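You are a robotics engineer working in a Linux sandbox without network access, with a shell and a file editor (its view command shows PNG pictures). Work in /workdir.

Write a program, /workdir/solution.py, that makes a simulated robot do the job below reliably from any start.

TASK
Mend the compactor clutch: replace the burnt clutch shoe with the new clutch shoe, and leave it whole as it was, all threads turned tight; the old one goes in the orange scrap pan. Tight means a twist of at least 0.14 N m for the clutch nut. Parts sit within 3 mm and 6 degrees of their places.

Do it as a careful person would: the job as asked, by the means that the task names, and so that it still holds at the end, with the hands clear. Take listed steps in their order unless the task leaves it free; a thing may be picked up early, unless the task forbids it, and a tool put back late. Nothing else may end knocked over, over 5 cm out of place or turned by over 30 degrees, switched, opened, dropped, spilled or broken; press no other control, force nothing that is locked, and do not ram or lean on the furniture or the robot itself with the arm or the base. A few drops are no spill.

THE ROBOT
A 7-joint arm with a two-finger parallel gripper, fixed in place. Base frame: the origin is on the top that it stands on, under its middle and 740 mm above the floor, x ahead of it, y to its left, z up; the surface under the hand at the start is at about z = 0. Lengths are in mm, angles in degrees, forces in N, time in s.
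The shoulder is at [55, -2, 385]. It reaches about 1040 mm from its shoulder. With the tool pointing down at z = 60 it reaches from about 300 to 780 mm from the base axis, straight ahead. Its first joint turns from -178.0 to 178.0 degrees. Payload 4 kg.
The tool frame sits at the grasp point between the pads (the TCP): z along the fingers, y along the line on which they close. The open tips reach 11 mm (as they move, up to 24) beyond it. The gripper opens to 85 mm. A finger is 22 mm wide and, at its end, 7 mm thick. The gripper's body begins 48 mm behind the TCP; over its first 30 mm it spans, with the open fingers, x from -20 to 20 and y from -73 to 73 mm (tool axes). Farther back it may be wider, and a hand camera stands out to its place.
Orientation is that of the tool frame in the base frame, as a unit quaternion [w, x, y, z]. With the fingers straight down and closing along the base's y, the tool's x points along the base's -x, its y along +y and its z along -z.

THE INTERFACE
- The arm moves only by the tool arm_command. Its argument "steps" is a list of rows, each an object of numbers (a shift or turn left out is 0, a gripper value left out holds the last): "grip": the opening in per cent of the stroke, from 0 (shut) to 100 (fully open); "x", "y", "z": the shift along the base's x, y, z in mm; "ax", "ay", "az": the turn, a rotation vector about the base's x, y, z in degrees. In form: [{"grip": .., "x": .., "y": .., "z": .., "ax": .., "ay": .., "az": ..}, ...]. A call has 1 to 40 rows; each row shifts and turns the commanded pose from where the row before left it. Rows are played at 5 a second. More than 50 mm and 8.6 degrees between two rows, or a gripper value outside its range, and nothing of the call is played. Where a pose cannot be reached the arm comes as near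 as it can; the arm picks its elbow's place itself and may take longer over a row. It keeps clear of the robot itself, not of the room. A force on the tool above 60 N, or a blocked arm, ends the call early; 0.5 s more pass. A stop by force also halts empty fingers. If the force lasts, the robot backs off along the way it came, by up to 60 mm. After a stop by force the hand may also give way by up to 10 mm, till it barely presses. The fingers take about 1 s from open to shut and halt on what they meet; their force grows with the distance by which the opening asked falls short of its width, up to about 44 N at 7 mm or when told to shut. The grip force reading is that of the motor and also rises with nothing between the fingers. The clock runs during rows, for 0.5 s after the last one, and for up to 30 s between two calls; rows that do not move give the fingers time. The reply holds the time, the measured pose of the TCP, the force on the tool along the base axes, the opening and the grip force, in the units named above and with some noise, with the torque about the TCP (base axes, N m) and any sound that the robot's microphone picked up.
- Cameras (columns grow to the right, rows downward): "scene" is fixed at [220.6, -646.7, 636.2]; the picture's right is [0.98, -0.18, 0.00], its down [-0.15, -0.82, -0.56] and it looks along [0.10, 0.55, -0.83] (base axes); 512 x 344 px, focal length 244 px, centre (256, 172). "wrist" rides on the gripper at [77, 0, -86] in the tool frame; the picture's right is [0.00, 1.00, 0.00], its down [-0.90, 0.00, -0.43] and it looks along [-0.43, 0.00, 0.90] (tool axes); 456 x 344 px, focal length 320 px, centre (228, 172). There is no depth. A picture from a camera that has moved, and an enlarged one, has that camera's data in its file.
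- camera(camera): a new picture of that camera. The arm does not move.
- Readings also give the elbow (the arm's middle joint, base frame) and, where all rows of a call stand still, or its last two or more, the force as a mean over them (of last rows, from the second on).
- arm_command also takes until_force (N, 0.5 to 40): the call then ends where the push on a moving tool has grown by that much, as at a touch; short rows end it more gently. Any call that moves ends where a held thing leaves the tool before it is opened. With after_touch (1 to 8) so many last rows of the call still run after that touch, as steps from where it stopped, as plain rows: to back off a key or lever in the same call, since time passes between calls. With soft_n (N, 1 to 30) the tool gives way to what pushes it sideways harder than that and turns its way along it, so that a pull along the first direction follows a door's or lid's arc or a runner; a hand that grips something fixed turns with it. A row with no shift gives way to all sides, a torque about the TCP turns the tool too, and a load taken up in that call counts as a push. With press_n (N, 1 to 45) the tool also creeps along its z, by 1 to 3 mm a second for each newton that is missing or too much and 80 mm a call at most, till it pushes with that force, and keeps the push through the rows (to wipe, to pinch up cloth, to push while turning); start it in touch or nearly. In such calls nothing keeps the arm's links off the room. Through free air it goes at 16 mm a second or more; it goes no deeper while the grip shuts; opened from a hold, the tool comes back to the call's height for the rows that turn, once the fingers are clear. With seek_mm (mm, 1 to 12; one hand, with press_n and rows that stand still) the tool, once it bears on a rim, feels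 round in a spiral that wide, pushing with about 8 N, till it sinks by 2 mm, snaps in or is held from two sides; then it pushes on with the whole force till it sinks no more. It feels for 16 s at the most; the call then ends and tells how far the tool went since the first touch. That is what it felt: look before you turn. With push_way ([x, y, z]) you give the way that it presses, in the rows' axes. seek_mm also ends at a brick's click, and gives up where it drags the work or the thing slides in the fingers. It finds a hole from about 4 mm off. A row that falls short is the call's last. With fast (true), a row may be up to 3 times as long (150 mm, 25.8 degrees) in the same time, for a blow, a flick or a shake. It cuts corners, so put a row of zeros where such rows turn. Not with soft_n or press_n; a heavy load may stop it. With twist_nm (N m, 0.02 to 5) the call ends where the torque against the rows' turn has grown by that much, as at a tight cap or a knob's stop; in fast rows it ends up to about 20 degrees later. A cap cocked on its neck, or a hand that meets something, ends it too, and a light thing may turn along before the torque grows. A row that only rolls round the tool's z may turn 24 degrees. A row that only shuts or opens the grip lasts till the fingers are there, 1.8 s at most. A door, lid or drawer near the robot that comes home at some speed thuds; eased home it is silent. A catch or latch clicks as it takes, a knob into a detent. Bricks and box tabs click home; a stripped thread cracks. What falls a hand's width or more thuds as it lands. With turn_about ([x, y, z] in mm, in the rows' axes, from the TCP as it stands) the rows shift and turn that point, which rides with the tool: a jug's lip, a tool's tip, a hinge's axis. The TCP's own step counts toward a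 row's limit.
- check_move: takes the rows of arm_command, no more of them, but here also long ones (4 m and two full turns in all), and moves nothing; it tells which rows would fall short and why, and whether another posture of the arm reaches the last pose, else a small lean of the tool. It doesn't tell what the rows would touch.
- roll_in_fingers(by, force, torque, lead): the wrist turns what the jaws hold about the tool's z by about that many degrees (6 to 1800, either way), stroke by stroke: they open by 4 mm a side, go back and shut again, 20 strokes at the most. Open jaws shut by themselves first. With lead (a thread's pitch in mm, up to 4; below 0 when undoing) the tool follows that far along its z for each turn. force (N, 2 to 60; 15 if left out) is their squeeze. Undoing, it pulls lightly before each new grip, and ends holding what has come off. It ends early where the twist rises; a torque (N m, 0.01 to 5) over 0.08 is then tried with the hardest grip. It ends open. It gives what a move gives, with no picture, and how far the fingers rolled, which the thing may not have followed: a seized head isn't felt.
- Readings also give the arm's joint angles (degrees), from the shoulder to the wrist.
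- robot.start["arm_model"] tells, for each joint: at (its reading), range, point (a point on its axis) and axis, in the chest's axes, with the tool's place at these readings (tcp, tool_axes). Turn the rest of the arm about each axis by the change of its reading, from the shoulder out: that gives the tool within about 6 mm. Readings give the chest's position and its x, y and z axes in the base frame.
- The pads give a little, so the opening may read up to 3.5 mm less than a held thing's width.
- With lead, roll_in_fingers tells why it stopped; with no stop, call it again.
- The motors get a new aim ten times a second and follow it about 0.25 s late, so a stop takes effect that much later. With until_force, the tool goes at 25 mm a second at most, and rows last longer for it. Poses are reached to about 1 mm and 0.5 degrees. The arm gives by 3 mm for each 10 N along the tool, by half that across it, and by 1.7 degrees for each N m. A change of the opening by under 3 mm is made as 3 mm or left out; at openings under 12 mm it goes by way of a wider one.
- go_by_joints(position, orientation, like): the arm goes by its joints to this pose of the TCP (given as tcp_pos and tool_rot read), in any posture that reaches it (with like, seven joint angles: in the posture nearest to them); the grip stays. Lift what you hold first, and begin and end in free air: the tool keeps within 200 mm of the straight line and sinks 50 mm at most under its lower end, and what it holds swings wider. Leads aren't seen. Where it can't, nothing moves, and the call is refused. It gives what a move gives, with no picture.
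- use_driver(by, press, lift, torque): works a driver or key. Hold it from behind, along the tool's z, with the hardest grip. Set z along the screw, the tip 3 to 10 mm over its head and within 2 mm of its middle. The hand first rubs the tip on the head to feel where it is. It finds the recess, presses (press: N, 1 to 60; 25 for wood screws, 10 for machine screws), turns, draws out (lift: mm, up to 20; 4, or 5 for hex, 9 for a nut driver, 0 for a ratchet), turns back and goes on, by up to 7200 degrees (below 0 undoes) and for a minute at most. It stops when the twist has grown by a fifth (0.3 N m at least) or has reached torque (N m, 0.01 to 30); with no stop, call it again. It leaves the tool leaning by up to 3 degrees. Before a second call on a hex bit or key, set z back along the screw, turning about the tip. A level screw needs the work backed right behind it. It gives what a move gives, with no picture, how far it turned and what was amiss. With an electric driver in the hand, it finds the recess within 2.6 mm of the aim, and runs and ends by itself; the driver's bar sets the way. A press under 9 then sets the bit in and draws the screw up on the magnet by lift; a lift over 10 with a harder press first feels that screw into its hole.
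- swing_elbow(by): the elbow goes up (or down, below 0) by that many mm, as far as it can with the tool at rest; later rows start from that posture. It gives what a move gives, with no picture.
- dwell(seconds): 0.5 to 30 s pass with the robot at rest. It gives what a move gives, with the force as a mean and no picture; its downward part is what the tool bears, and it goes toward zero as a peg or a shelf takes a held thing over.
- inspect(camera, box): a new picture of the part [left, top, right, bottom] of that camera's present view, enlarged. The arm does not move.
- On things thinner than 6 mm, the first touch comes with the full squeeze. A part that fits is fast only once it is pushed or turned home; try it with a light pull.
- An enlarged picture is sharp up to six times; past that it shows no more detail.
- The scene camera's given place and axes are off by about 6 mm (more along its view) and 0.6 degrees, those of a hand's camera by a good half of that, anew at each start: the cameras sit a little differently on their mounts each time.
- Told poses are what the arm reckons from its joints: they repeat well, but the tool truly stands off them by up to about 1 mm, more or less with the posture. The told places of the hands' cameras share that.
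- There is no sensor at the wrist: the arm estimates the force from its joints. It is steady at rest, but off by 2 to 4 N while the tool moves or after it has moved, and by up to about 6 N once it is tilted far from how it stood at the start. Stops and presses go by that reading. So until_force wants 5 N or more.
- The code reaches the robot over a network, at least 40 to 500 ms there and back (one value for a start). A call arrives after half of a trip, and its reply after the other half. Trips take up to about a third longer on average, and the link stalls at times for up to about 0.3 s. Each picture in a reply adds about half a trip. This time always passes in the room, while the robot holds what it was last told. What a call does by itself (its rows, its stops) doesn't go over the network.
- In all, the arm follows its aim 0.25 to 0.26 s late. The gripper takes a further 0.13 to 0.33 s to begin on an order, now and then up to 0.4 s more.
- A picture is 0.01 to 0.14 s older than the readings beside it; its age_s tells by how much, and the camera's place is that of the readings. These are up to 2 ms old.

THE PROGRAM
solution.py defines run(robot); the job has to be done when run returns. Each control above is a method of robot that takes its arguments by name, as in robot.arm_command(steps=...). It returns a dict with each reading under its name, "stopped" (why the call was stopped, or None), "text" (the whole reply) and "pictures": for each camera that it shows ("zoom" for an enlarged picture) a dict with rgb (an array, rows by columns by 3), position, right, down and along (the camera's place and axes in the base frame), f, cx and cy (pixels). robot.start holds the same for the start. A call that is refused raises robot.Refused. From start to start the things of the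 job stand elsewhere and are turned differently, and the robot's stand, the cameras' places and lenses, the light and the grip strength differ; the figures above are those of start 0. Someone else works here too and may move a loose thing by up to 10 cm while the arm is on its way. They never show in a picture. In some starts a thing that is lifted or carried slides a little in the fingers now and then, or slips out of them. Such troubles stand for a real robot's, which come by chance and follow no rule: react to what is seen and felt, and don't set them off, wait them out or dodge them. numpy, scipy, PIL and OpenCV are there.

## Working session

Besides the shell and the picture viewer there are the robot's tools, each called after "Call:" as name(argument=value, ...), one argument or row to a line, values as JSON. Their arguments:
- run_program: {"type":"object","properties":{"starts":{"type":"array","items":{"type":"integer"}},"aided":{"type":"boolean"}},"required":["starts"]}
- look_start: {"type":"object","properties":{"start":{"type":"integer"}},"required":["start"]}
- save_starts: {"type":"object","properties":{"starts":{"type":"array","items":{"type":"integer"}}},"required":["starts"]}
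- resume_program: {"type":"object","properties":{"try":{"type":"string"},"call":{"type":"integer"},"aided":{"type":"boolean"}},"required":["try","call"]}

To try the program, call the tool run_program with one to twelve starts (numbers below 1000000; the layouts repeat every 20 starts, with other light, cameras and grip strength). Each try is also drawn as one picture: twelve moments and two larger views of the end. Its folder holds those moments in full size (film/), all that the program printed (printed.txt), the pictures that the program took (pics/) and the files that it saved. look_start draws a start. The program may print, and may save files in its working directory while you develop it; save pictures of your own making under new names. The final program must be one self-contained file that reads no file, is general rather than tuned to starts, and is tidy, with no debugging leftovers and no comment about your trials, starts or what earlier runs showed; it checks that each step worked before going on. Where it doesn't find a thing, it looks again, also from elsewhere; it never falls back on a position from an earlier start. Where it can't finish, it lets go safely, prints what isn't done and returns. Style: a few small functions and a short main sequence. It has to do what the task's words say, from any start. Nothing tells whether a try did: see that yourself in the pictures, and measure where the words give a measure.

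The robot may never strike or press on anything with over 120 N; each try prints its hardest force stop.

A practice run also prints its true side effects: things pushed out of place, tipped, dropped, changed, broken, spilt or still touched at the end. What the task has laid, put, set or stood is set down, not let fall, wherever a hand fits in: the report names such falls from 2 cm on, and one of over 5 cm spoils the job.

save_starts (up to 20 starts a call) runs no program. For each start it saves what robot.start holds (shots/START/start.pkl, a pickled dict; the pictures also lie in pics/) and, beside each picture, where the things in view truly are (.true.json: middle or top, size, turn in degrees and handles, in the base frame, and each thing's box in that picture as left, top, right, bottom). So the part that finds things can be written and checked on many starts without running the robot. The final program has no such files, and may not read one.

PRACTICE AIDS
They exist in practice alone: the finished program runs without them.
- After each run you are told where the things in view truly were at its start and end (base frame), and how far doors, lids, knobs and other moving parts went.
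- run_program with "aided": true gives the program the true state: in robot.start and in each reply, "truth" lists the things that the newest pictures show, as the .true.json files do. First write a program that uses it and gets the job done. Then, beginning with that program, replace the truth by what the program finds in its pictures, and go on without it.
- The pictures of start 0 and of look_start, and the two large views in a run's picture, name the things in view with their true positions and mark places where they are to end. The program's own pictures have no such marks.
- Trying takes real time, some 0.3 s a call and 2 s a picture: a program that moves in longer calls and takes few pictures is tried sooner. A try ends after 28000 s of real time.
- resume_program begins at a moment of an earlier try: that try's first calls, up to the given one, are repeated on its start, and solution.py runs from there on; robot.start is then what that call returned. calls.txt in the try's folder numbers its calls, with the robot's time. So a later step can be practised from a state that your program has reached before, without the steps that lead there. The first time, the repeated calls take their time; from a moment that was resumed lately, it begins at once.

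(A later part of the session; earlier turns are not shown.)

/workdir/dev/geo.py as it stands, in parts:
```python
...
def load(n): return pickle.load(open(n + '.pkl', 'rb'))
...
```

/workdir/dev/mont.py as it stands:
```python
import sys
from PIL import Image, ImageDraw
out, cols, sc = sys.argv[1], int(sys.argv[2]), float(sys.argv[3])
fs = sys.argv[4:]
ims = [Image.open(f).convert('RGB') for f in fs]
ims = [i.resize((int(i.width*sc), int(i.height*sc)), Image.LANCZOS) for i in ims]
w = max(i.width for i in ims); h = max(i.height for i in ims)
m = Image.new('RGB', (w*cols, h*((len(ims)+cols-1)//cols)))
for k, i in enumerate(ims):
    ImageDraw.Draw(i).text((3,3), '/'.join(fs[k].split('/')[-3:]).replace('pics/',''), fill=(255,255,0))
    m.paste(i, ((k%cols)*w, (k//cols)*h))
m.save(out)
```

```bash
cd /workdir; R=runs/009_start5; python dev/mont.py dev/m0.png 4 1 $R/survey{0,1,2,3}.png $R/later{0,1,2,3}.png $R/cal_high.png $R/cal{0,1,2}.png;  python dev/mont.py dev/m1.png 5 0.85 $R/nut_{on,held,held2,at,hover}.png $R/washer_{on,held,held2,at,hover}.png $R/drum_{on,held,held2,at,hover}.png $R/plate_{on,held,held2,at,hover}.png
```

```text
(no output)
```

View /workdir/dev/m0.png

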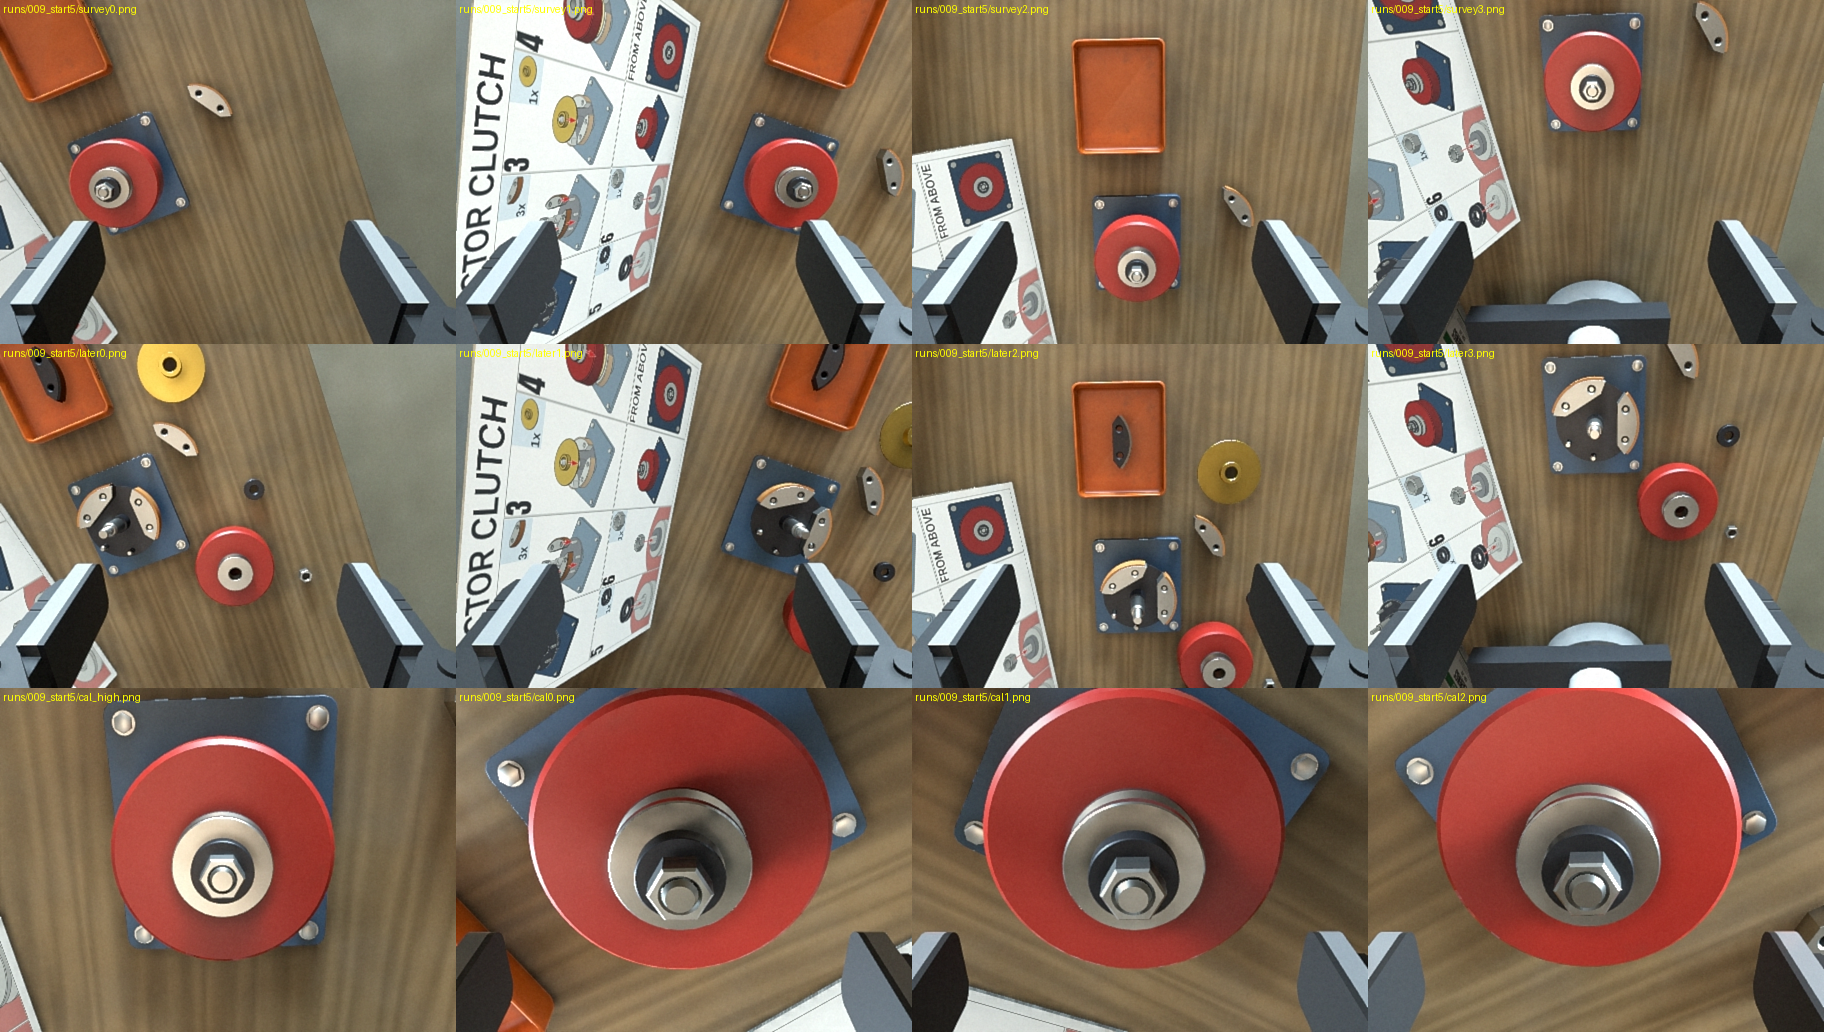

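View /workdir/dev/m1.png

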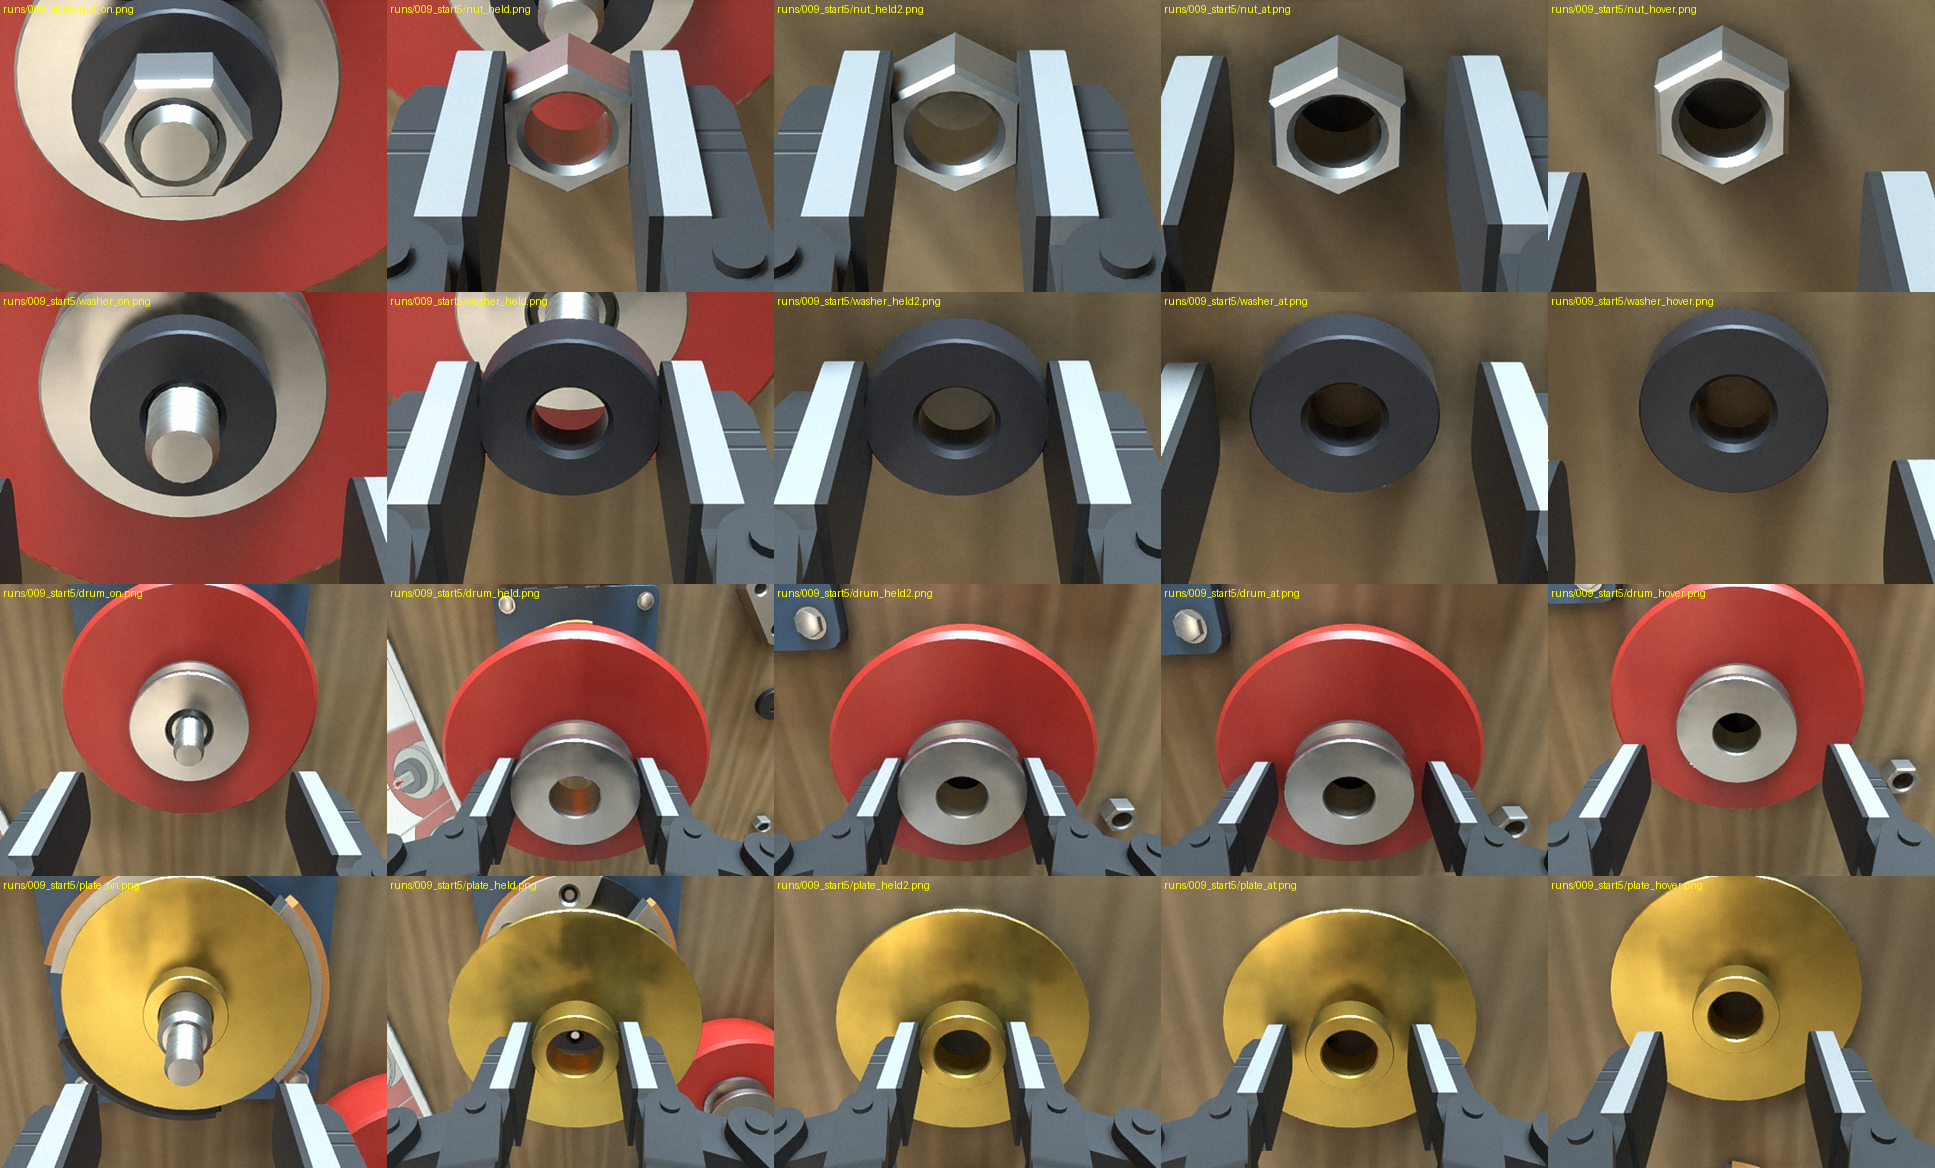

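```bash
cd /workdir; F=""; for s in 3 8 14 18; do R=runs/009_start$s; F="$F $R/hub.png $R/burnt_hover.png $R/pins_hover.png $R/shoe_hover.png $R/shoe_held.png"; done; ls $F 2>&1 | grep -i "no such"; python dev/mont.py dev/m0.png 5 0.85 $(ls $F -U 2>/dev/null); F=""; for s in 3 8 10 14 18 19; do R=runs/009_start$s; F="$F $R/later0.png $R/later1.png $R/later2.png $R/nut_160.png"; done; python dev/mont.py dev/m1.png 4 0.95 $F
```

```text
(no output)
```

View /workdir/dev/m0.png

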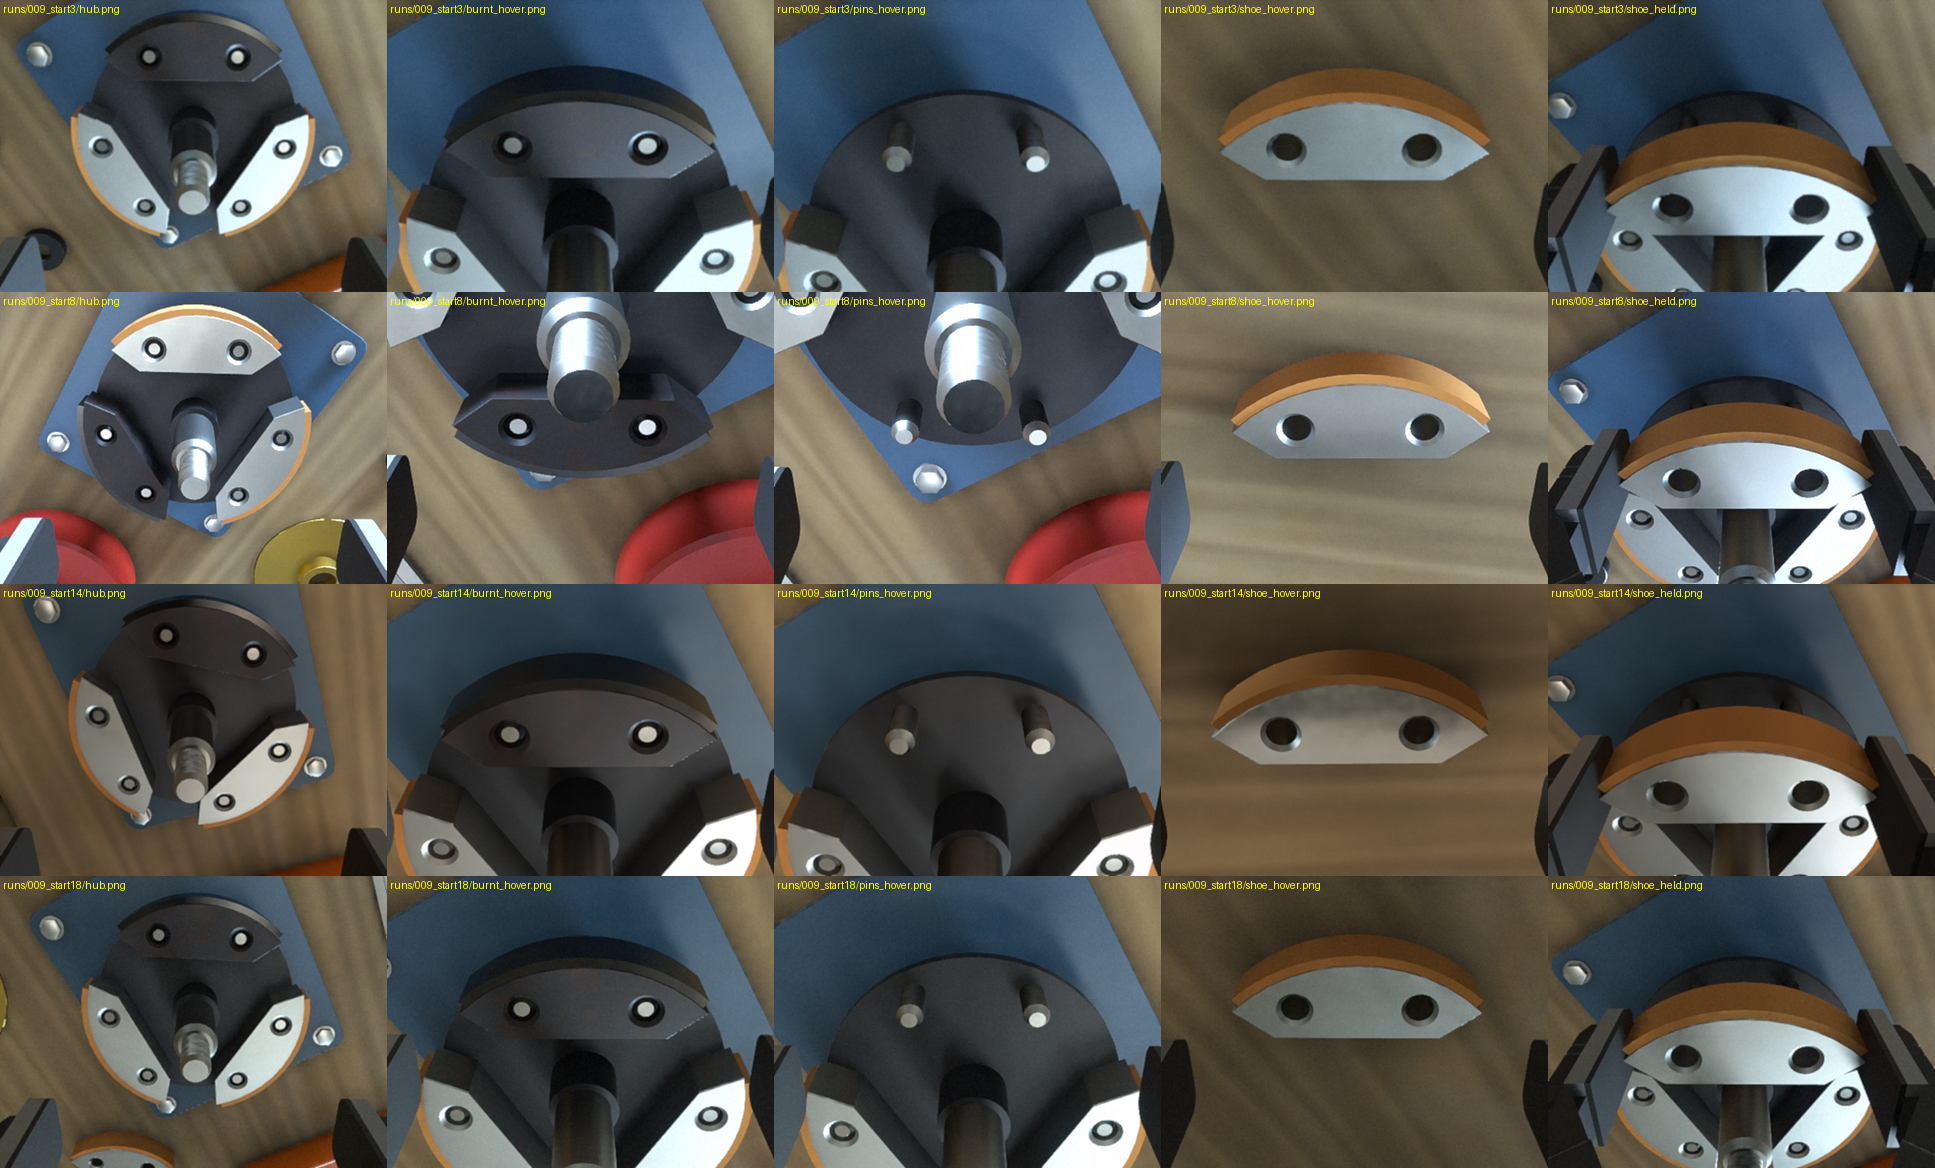

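View /workdir/dev/m1.png

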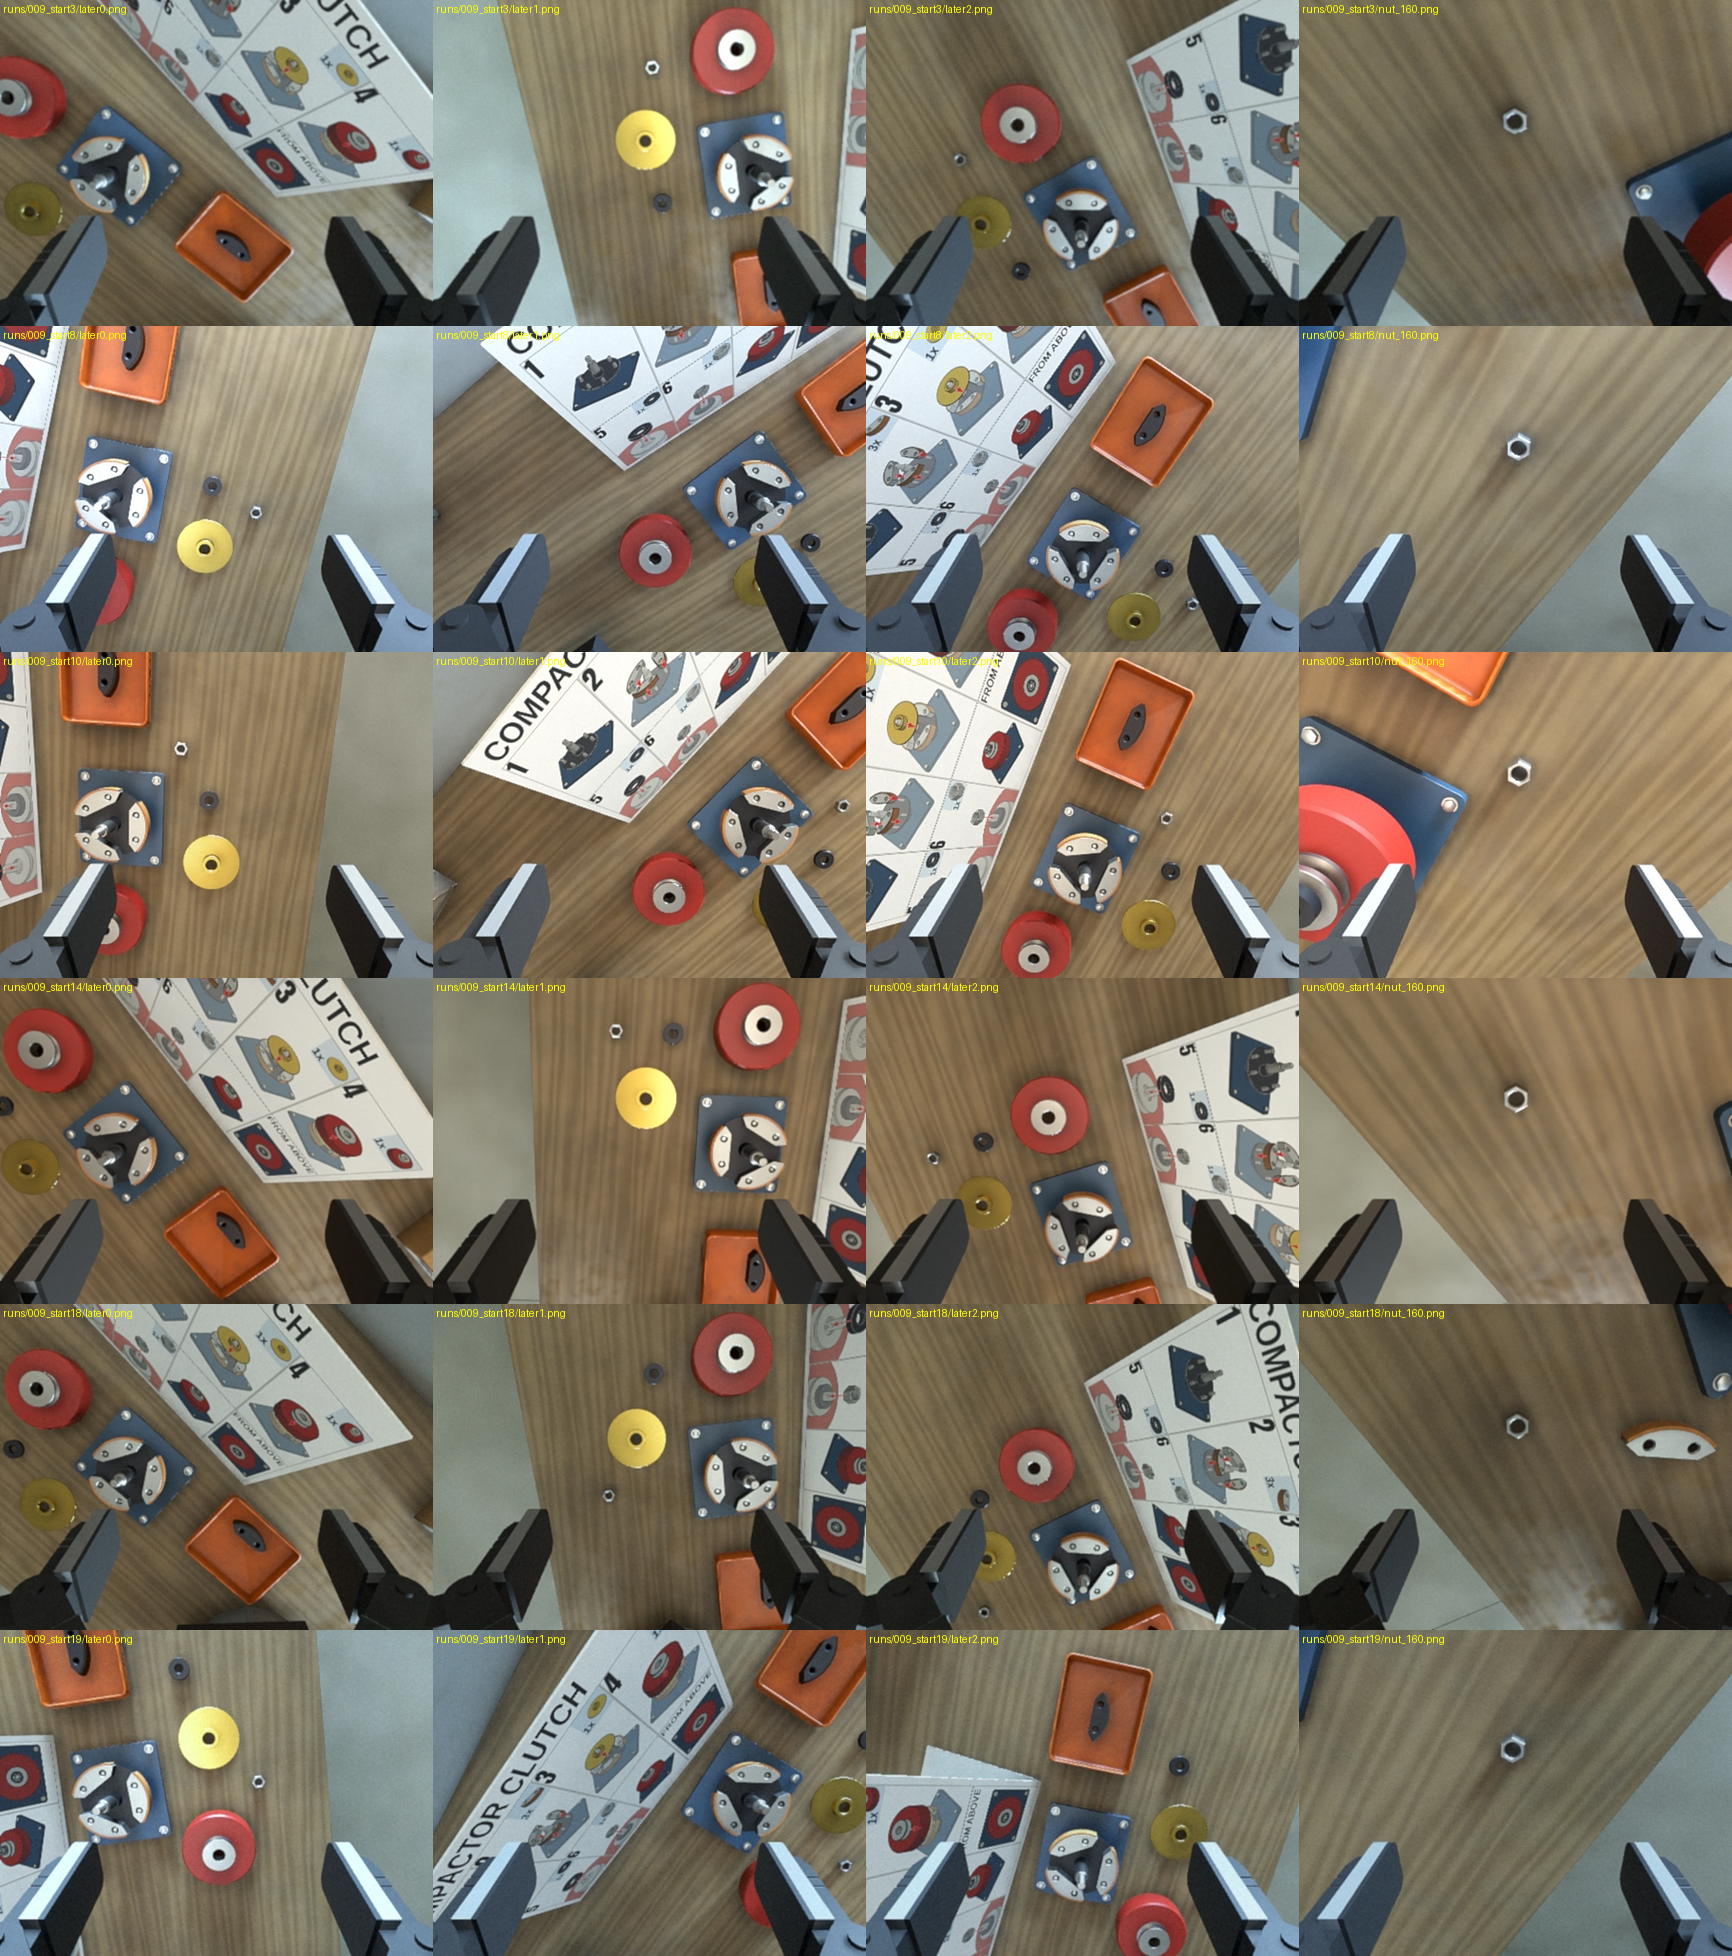

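```bash
cd /workdir; python - <<'E'
import json,glob,pickle,numpy as np
for s in (0,10,18):
    seen={}
    for f in glob.glob(f'shots/{s}/pics/*.true.json')+glob.glob(f'shots/{s}/*.true.json'):
        d=json.load(open(f))
        for t in (d if isinstance(d,list) else d.get('things',d)):
            seen[t['name']]=t
    if s==0:
        for t in seen.values(): print({k:v for k,v in t.items() if k!='box'})
d=pickle.load(open('runs/009_start8/later2.pkl','rb'))
for t in d['truth']: print(t)
print({k:(v if k!='rgb' else v.shape) for k,v in d['pic'].items()})
st=pickle.load(open('shots/0/start.pkl','rb')); print(st.keys()); print(st['arm_model'])
E
python -c "import cv2,numpy,scipy,sys;print(cv2.__version__,numpy.__version__,scipy.__version__,sys.version)"
```

```text
{'name': 'clutch shoe', 'centre': [386.0, -422.0, 9.0], 'size': [28.0, 76.0, 18.0], 'yaw': -71.0, 'tilt': 0, 'foot_top_z': [0.0, 18.0]}
{'name': 'clutch drum', 'centre': [219.0, -488.0, 71.0], 'size': [122.0, 122.0, 51.0], 'yaw': 135.0, 'tilt': 0, 'foot_top_z': [45.0, 96.0]}
{'name': 'thick clutch washer', 'centre': [219.0, -488.0, 100.0], 'size': [32.0, 32.0, 8.0], 'yaw': 135.0, 'tilt': 0, 'foot_top_z': [96.0, 104.0]}
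{'name': 'clutch nut', 'centre': [219.0, -488.0, 109.0], 'size': [19.0, 22.0, 11.0], 'yaw': 135.0, 'tilt': 0, 'foot_top_z': [104.0, 115.0]}
{'name': 'orange scrap pan', 'centre': [294.0, -303.0, 15.0], 'size': [160.0, 130.0, 30.0], 'yaw': 135.0, 'tilt': 0, 'foot_top_z': [0.0, 30.0]}
{'name': 'clutch leaflet', 'centre': [62.0, -672.0, 133.0], 'size': [420.0, 193.0, 265.0], 'yaw': 122.0, 'tilt': 0, 'foot_top_z': [0.0, 265.0]}
{'name': 'clutch shoe', 'centre': [450.0, 197.0, 53.0], 'size': [28.0, 76.0, 18.0], 'yaw': -90.0, 'tilt': 0, 'foot_top_z': [44.0, 62.0]}
{'name': 'clutch shoe', 'centre': [487.0, 262.0, 53.0], 'size': [28.0, 76.0, 18.0], 'yaw': 30.0, 'tilt': 0, 'foot_top_z': [44.0, 62.0]}
{'name': 'clutch shoe', 'centre': [413.0, 262.0, 53.0], 'size': [28.0, 76.0, 18.0], 'yaw': 150.0, 'tilt': 0, 'foot_top_z': [44.0, 62.0]}
{'name': 'shoe keeper plate', 'centre': [380.0, 86.0, 7.0], 'size': [98.0, 98.0, 14.0], 'yaw': 0.0, 'tilt': 0, 'foot_top_z': [0.0, 14.0]}
{'name': 'clutch drum', 'centre': [271.0, 254.0, 25.0], 'size': [122.0, 122.0, 51.0], 'yaw': 0.0, 'tilt': 0, 'foot_top_z': [0.0, 51.0]}
{'name': 'thick clutch washer', 'centre': [489.0, 96.0, 4.0], 'size': [32.0, 32.0, 8.0], 'yaw': 0.0, 'tilt': 0, 'foot_top_z': [0.0, 8.0]}
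{'name': 'clutch nut', 'centre': [460.0, 14.0, 5.0], 'size': [19.0, 22.0, 11.0], 'yaw': -180.0, 'tilt': 0, 'foot_top_z': [0.0, 11.0]}
{'name': 'burnt clutch shoe', 'centre': [679.0, 256.0, 13.0], 'size': [28.0, 76.0, 18.0], 'yaw': -90.0, 'tilt': 0, 'foot_top_z': [4.0, 22.0]}
{'name': 'orange scrap pan', 'top': [680.0, 260.0, 4.0], 'size': [148.0, 118.0], 'yaw': 0.0}
{'name': 'clutch leaflet', 'centre': [532.0, 471.0, 133.0], 'size': [420.0, 193.0, 265.0], 'yaw': -5.0, 'tilt': 0, 'foot_top_z': [0.0, 265.0]}
{'name': 'orange scrap pan', 'centre': [680.0, 260.0, 15.0], 'size': [160.0, 130.0, 30.0], 'yaw': 0.0, 'tilt': 0, 'foot_top_z': [0.0, 30.0]}
{'position': array([613.4, 342.9, 504.5]), 'right': array([ 5.275e-01, -8.496e-01, -7.000e-04]), 'down': array([-0.8354, -0.5187,  0.1822]), 'along': array([-0.1552, -0.0955, -0.9833]), 'f': 319.8, 'cx': 228.0, 'cy': 172.0, 'age_s': 0.043, 'rgb': (344, 456, 3)}
dict_keys(['stopped', 'text', 'clock', 'tcp_pos', 'tool_rot', 'force', 'torque', 'grip_width', 'finger_force', 'joint angles', 'elbow', 'chest position', 'chest axes', 'pictures', 'arm_model'])
{'at': [-68.64, 19.84, 3.4, 91.44, -0.86, 68.65, -107.61], 'range': [[-175.0, 175.0], [-126.0, 126.0], [-175.0, 175.0], [2.0, 145.0], [-175.0, 175.0], [-117.0, 117.0], [-175.0, 175.0]], 'point': [[60.0, 0.0, -128.3], [55.0, -2.0, 0.0], [75.1, -70.8, 197.9], [107.1, -135.3, 395.7], [172.3, -318.4, 320.0], [202.5, -412.4, 281.6], [201.8, -412.9, 114.2]], 'axis': [[0.0, 0.0, 1.0], [0.9313, 0.3643, 0.0], [-0.1237, 0.3161, -0.9406], [0.95, 0.3117, -0.0201], [-0.2837, 0.8878, 0.3624], [0.9518, 0.3066, -0.0062], [0.0053, 0.0035, 1.0]], 'slides': [False, False, False, False, False, False, False], 'tcp': [201.1, -413.4, -27.9], 'tool_axes': [[-1.0, -0.0043, 0.0053], [-0.0043, 1.0, -0.0035], [-0.0053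, -0.0035, -1.0]]}
4.12.0 2.3.5 1.16.1 3.13.15 (main, Aug  5 2026, 12:25:43) [GCC 15.3.0]
```

```bash
cd /workdir; cat > dev/see.py <<'E'
from dataclasses import dataclass, field

import cv2
import numpy as np
from scipy.spatial.transform import Rotation

UP = np.array([0., 0., 1.])


def frame(xyz=(0, 0, 0), yaw=0., lean=(0., 0.)):
    """A 4x4 pose: a place, a turn about the vertical, then a lean about the turned x and y."""
    pose = np.eye(4)
    turn = Rotation.from_euler('z', yaw, degrees=True) * Rotation.from_rotvec([*lean, 0], degrees=True)
    pose[:3, :3], pose[:3, 3] = turn.as_matrix(), xyz
    return pose


def nudge(x):
    pose = np.eye(4)
    pose[:3, :3], pose[:3, 3] = Rotation.from_rotvec(x[3:6], degrees=True).as_matrix(), x[:3]
    return pose


def place(pose, points):
    return np.asarray(points, float) @ pose[:3, :3].T + pose[:3, 3]


def grid(*axes):
    return np.stack(np.meshgrid(*axes, indexing='ij'), -1).reshape(-1, len(axes))


def arc(radius, x=0., y=0., start=0., end=360., corners=48):
    a = np.radians(np.linspace(start, end, corners + 1))
    return np.c_[x + radius * np.cos(a), y + radius * np.sin(a)]


def hexagon(inradius):
    return arc(inradius / np.cos(np.pi / 6), corners=6)


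def slab(length, width, radius):
    x, y = length / 2 - radius, width / 2 - radius
    bends = [arc(radius, sx * x, sy * y, 90 * k, 90 * k + 90, 4)
             for k, (sx, sy) in enumerate([(1, 1), (-1, 1), (-1, -1), (1, -1)])]
    return np.vstack(bends + [bends[0][:1]])


def rim(outline, z, count, face=1, wall=1):
    """Points on a level edge, each as rows: place, tangent and the normals of its two faces."""
    outline = np.asarray(outline, float)
    steps = np.diff(outline, axis=0)
    run = np.r_[0, np.cumsum(np.linalg.norm(steps, axis=1))]
    at = (np.arange(count) + .5) * run[-1] / count
    k = np.searchsorted(run, at) - 1
    along = np.c_[steps[k] / np.diff(run)[k, None], np.zeros(count)]
    points = np.c_[outline[k], np.full(count, z)] + along * (at - run[k])[:, None]
    level = np.tile(face * UP, (count, 1))
    side = np.cross(along, UP)
    return np.stack([points, along, level if face else side, side if wall else level], 1)


def both_faces(height, *rims):
    top = np.vstack(rims)
    bottom = top * [1, 1, -1]
    bottom[:, 0, 2] += height
    return np.vstack([top, bottom])


def moved(edges, pose):
    out = edges @ pose[:3, :3].T
    out[:, 0] += pose[:3, 3]
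    return out


PIN_RADIUS = 38.7
SHOE_BODY = np.vstack([[[-9.7, -25.5]], arc(54, -PIN_RADIUS, 0, -44.7, 44.7), [[-9.7, 25.5], [-9.7, -25.5]]])
LINING = arc(57, -PIN_RADIUS, 0, -41, 41)
E = dict(
    nut=both_faces(11, rim(hexagon(9.5), 10.2, 36), rim(hexagon(8.7), 11, 18, wall=0), rim(arc(7.25), 11, 20, wall=0), rim(arc(6.2), 9.8, 20, wall=0)),
    washer=both_faces(8, rim(arc(16), 7.5, 48), rim(arc(7.5), 8, 12, wall=0), rim(arc(6.5), 6.9, 20, wall=0)),
    keeper=np.vstack([rim(arc(49), 2.7, 60), rim(arc(16), 13.5, 20), rim(arc(10.25), 13, 28, wall=0)]),
    drum=np.vstack([rim(arc(61), 31, 60), rim(arc(61), 0, 30, face=0), rim(arc(25.7), 50.5, 36), rim(arc(10.1), 50.3, 20, wall=0)]),
    shoe=both_faces(18, rim(SHOE_BODY, 18, 64), rim(LINING, 16.5, 20), *[rim(arc(r, 0, y), z, 12, wall=0) for y in (-19, 19) for r, z in ((5.6, 18), (4.3, 16.7))]),
    pan=np.vstack([rim(slab(160, 130, 10), 30, 100), rim(slab(160, 130, 10), 0, 40, face=0)]),
    base=np.vstack([rim(slab(160, 140, 10), 8, 80)] + [rim(arc(7, x, y), 10, 8) for x in (-68.5, 68.5) for y in (-58.5, 58.5)]),
)


class View:
    """A picture with its camera."""

    def __init__(self, picture, mount=np.zeros(6)):
        self.rgb = picture['rgb']
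        told = np.eye(4)
        axes = np.array([picture['right'], picture['down'], picture['along']]).T
        told[:3, :3], told[:3, 3] = Rotation.from_matrix(axes).as_matrix(), picture['position']
        self.pose = told @ nudge(mount)
        self.focal, self.centre = picture['f'], np.array([picture['cx'], picture['cy']]) - .5
        self.size = np.array(self.rgb.shape[1::-1])
        self.fields = {}

    def pixels(self, points):
        q = place(np.linalg.inv(self.pose), points)
        return self.focal * q[..., :2] / np.maximum(q[..., 2:], 1) + self.centre

    def ground(self, pixel, z):
        ray = self.pose[:3, :3] @ np.r_[(np.asarray(pixel) - self.centre) / self.focal, 1]
        return self.pose[:3, 3] + ray * (z - self.pose[2, 3]) / ray[2]

    def scale(self, point):
        return self.focal / np.linalg.norm(self.pose[:3, 3] - point)

    def field(self, blur):
        blur = round(max(blur, .8), 1)
        if blur not in self.fields:
            root = np.sqrt(self.rgb.astype(np.float32) + 8)
            image = cv2.GaussianBlur(root - GREY * root.mean(2, keepdims=True), (0, 0), blur) * blur
            gx, gy = (cv2.Sobel(image, cv2.CV_32F, *d, scale=1 / 8) for d in ((1, 0), (0, 1)))
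            xx, yy, xy = (gx * gx).sum(2), (gy * gy).sum(2), (gx * gy).sum(2)
            self.fields[blur] = np.dstack([xx - yy, 2 * xy]) / np.sqrt(xx + yy + 1e-6)[..., None]
        return self.fields[blur]

    def project(self, edges, poses):
        rel = (np.linalg.inv(self.pose) @ poses).astype(np.float32)
        turn, shift, edges = rel[:, :3, :3], rel[:, :3, 3:], edges.astype(np.float32)
        q, t = turn @ edges[:, 0].T + shift, turn @ edges[:, 1].T
        uv = q[:, :2] / np.maximum(q[:, 2:], 1)
        along = t[:, :2] - uv * t[:, 2:]
        along /= np.hypot(along[:, :1], along[:, 1:]) + 1e-6
        eye = -(shift * turn).sum(1)
        facing = [eye @ edges[:, k].T > (edges[:, 0] * edges[:, k]).sum(1) for k in (2, 3)]
        u, v = (np.float32(self.focal) * uv[:, k] + np.float32(self.centre[k]) for k in (0, 1))
        return u, v, along[:, 1], -along[:, 0], facing[0] | facing[1]

    def response(self, blur, u, v, nx, ny):
        f = cv2.remap(self.field(blur), u.astype(np.float32), v.astype(np.float32), cv2.INTER_LINEAR)
        return f[..., 0] * (nx * nx - ny * ny) + f[..., 1] * 2 * nx * ny

    def score(self, edges, poses, blur_mm):
        blur = blur_mm * self.scale(poses[:, :3, 3].mean(0))
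        scores = []
        for k in range(0, len(poses), 2000):
            u, v, nx, ny, seen = self.project(edges, poses[k:k + 2000])
            fit = np.tanh(self.response(blur, u, v, nx, ny) / FAINT)
            scores.append((fit * seen).sum(1) / np.maximum(seen.sum(1), 1))
        return np.concatenate(scores)

    def offsets(self, edges, pose, reach_mm):
        """For each visible edge point: its normal in the picture, where the edge lies and a weight."""
        scale = self.scale(pose[:3, 3])
        reach = max(reach_mm * scale, 1.)
        u, v, nx, ny, seen = (a[0][:, None] for a in self.project(edges, pose[None]))
        s = np.linspace(-2.5, 2.5, 21) * reach
        r = np.maximum(self.response(min(reach / 2, 2.5), u + s * nx, v + s * ny, nx, ny), 0) * np.exp(-.5 * (s / reach) ** 2)
        peak = r.max(1)
        w = (r / (peak[:, None] + 1e-9)) ** 4 + 1e-9
        shift = (w @ s) / w.sum(1)
        normal = np.c_[nx, ny]
        return normal, np.c_[u, v] + shift[:, None] * normal, np.tanh(peak / FAINT) * seen[:, 0] / reach ** 2


GREY, FAINT = .4, .12


def align(views, edges, pose, spread, reach):
    """Refines a pose (and, with twelve spreads, the camera's mount) until the edges lie on the pictures'."""
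    spread = np.r_[spread, np.zeros(12 - len(spread))]
    free = np.flatnonzero(spread)
    x = np.zeros(12)

    def seen_as(view, x):
        return view.pose @ np.linalg.inv(view.pose @ nudge(x[6:])) @ pose @ nudge(x[:6])

    for r in np.geomspace(reach, .25, 12):
        lhs, rhs = np.eye(len(free)), -x[free] / spread[free]
        for view in views:
            normal, target, weight = view.offsets(edges, seen_as(view, x), r)
            miss = [((target - view.pixels(place(seen_as(view, x + dx), edges[:, 0]))) * normal).sum(1)
                    for dx in np.vstack([np.zeros(12), .01 * np.diag(spread)[free]])]
            slope = (miss[0] - np.array(miss[1:])) / .01
            weight = .3 * weight / (1 + weight * miss[0] ** 2)
            lhs, rhs = lhs + slope * weight @ slope.T, rhs + slope * weight @ miss[0]
        x[free] += spread[free] * np.linalg.solve(lhs, rhs)
    return pose @ nudge(x[:6]), x[6:]
E
cat > dev/ut.py <<'E'
import pickle, numpy as np, cv2
from scipy.spatial.transform import Rotation
np.set_printoptions(precision=2, suppress=True, linewidth=200)
S=[3,5,8,10,14,18,19]
def load(s,n):
    try: return pickle.load(open(f'/workdir/runs/009_start{s}/{n}.pkl','rb'))
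    except FileNotFoundError: return None
NAMES=dict(nut='clutch nut',washer='thick clutch washer',keeper='shoe keeper plate',drum='clutch drum',shoe='clutch shoe',burnt='burnt clutch shoe',pan='orange scrap pan')
def tru(d,name,near=None):
    L=[t for t in d['truth'] if t['name']==NAMES[name] and 'centre' in t]
    if near is not None: L.sort(key=lambda t:np.linalg.norm(np.array(t['centre'])[:2]-np.array(near)[:2]))
    return L
def tpose(t,frame):
    p=frame([*t['centre'][:2],t['foot_top_z'][0]],t['yaw'])
    if 'clutch shoe' in t['name']: p=p@frame([-4.3,0,0])
    if 'nut' in t['name']: p=p@frame(yaw=30)
    return p
def draw(view,edges,pose,k=2,col=(0,255,0),im=None):
    if im is None: im=cv2.resize(view.rgb,None,fx=k,fy=k,interpolation=cv2.INTER_CUBIC)
    u,v,nx,ny,seen=(a[0] for a in view.project(edges,pose[None]))
    for a,b,c,d,e in zip(u,v,nx,ny,seen):
        if e and abs(a)<3000 and abs(b)<3000:
            a=(a+.5)*k-.5;b=(b+.5)*k-.5
            cv2.line(im,(int(16*(a-d*2)),int(16*(b+c*2))),(int(16*(a+d*2)),int(16*(b-c*2))),col,1,cv2.LINE_AA,4)
    return im
def tile(ims,cols,out):
    h=max(i.shape[0] for i in ims); w=max(i.shape[1] for i in ims)
    m=np.zeros((h*((len(ims)+cols-1)//cols),w*cols,3),np.uint8)
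    for k,i in enumerate(ims): m[k//cols*h:k//cols*h+i.shape[0],k%cols*w:k%cols*w+i.shape[1]]=i
    cv2.imwrite(out,m[...,::-1])
def yaw(p): return np.degrees(np.arctan2(p[1,0],p[0,0]))
def tilt(p): return np.degrees(np.arccos(np.clip(p[2,2],-1,1)))
E
cat > dev/t1.py <<'E'
import sys; sys.path.insert(0,'dev')
from see import *; from ut import *
import time
old=pickle.load(open('dev/corr0.pkl','rb')); M={}
stack=np.vstack([E['drum'][:-20], moved(rim(arc(16),7.5,24),frame([0,0,51]))])
for s in S:
    D=[load(s,n) for n in ['cal_high','cal0','cal1','cal2','cal3','cal4']]
    V=[View(d['pic']) for d in D]
    p0=tpose(tru(D[0],'drum')[0],frame); t=time.time()
    p,m=align(V,stack,p0@frame([2,-2,0]),[5,5,0,0,0,0,3,3,5,.4,.4,.4],4)
    p,m2=align([View(d['pic'],m) for d in D],stack,p,[5,5,0,0,0,0,3,3,5,.4,.4,.4],1)
    print(s,m,m2,p[:3,3]-p0[:3,3],'| old',old[s][:6],old[s][6:]-p0[:2,3],round(time.time()-t,1)); M[s]=(m+m2,p)
pickle.dump(M,open('dev/mount.pkl','wb'))
s=8; ims=[]
for n,name in [('nut_hover','nut'),('washer_hover','washer'),('plate_hover','keeper'),('drum_hover','drum'),('shoe_hover','shoe'),('pan160','pan')]:
    d=load(s,n); v=View(d['pic'],M[s][0]); p0=tpose(tru(d,name,d['tcp'])[0],frame)
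    p,_=align([v],E[name],p0,[3,3,3,0,0,3],1.5); print(name,p[:3,3]-p0[:3,3],yaw(p)-yaw(p0),v.score(E[name],p[None],.3))
    ims.append(draw(v,E[name],p,1.45))
tile(ims,3,'dev/a.png')
E
python dev/t1.py
```

```text
Traceback (most recent call last):
  File "/workdir/dev/t1.py", line 10, in <module>
    p,m=align(V,stack,p0@frame([2,-2,0]),[5,5,0,0,0,0,3,3,5,.4,.4,.4],4)
        ~~~~~^^^^^^^^^^^^^^^^^^^^^^^^^^^^^^^^^^^^^^^^^^^^^^^^^^^^^^^^^^^
  File "/workdir/dev/see.py", line 177, in align
    normal, target, weight = view.offsets(edges, seen_as(view, x), r)
                             ~~~~~~~~~~~~^^^^^^^^^^^^^^^^^^^^^^^^^^^^
  File "/workdir/dev/see.py", line 154, in offsets
    r = np.maximum(self.response(min(reach / 2, 2.5), u + s * nx, v + s * ny, nx, ny), 0) * np.exp(-.5 * (s / reach) ** 2)
                   ~~~~~~~~~~~~~^^^^^^^^^^^^^^^^^^^^^^^^^^^^^^^^^^^^^^^^^^^^^^^^^^^^^
  File "/workdir/dev/see.py", line 136, in response
    f = cv2.remap(self.field(blur), u.astype(np.float32), v.astype(np.float32), cv2.INTER_LINEAR)
                  ~~~~~~~~~~^^^^^^
  File "/workdir/dev/see.py", line 118, in field
    gx, gy = (cv2.Sobel(image, cv2.CV_32F, *d, scale=1 / 8) for d in ((1, 0), (0, 1)))
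    ^^^^^^
  File "/workdir/dev/see.py", line 118, in <genexpr>
    gx, gy = (cv2.Sobel(image, cv2.CV_32F, *d, scale=1 / 8) for d in ((1, 0), (0, 1)))
              ~~~~~~~~~^^^^^^^^^^^^^^^^^^^^^^^^^^^^^^^^^^^^
cv2.error: OpenCV(4.12.0) /io/opencv/modules/imgproc/src/filter.simd.hpp:3096: error: (-213:The function/feature is not implemented) Unsupported combination of buffer format (=22), and destination format (=21) in function 'getLinearColumnFilter'
```

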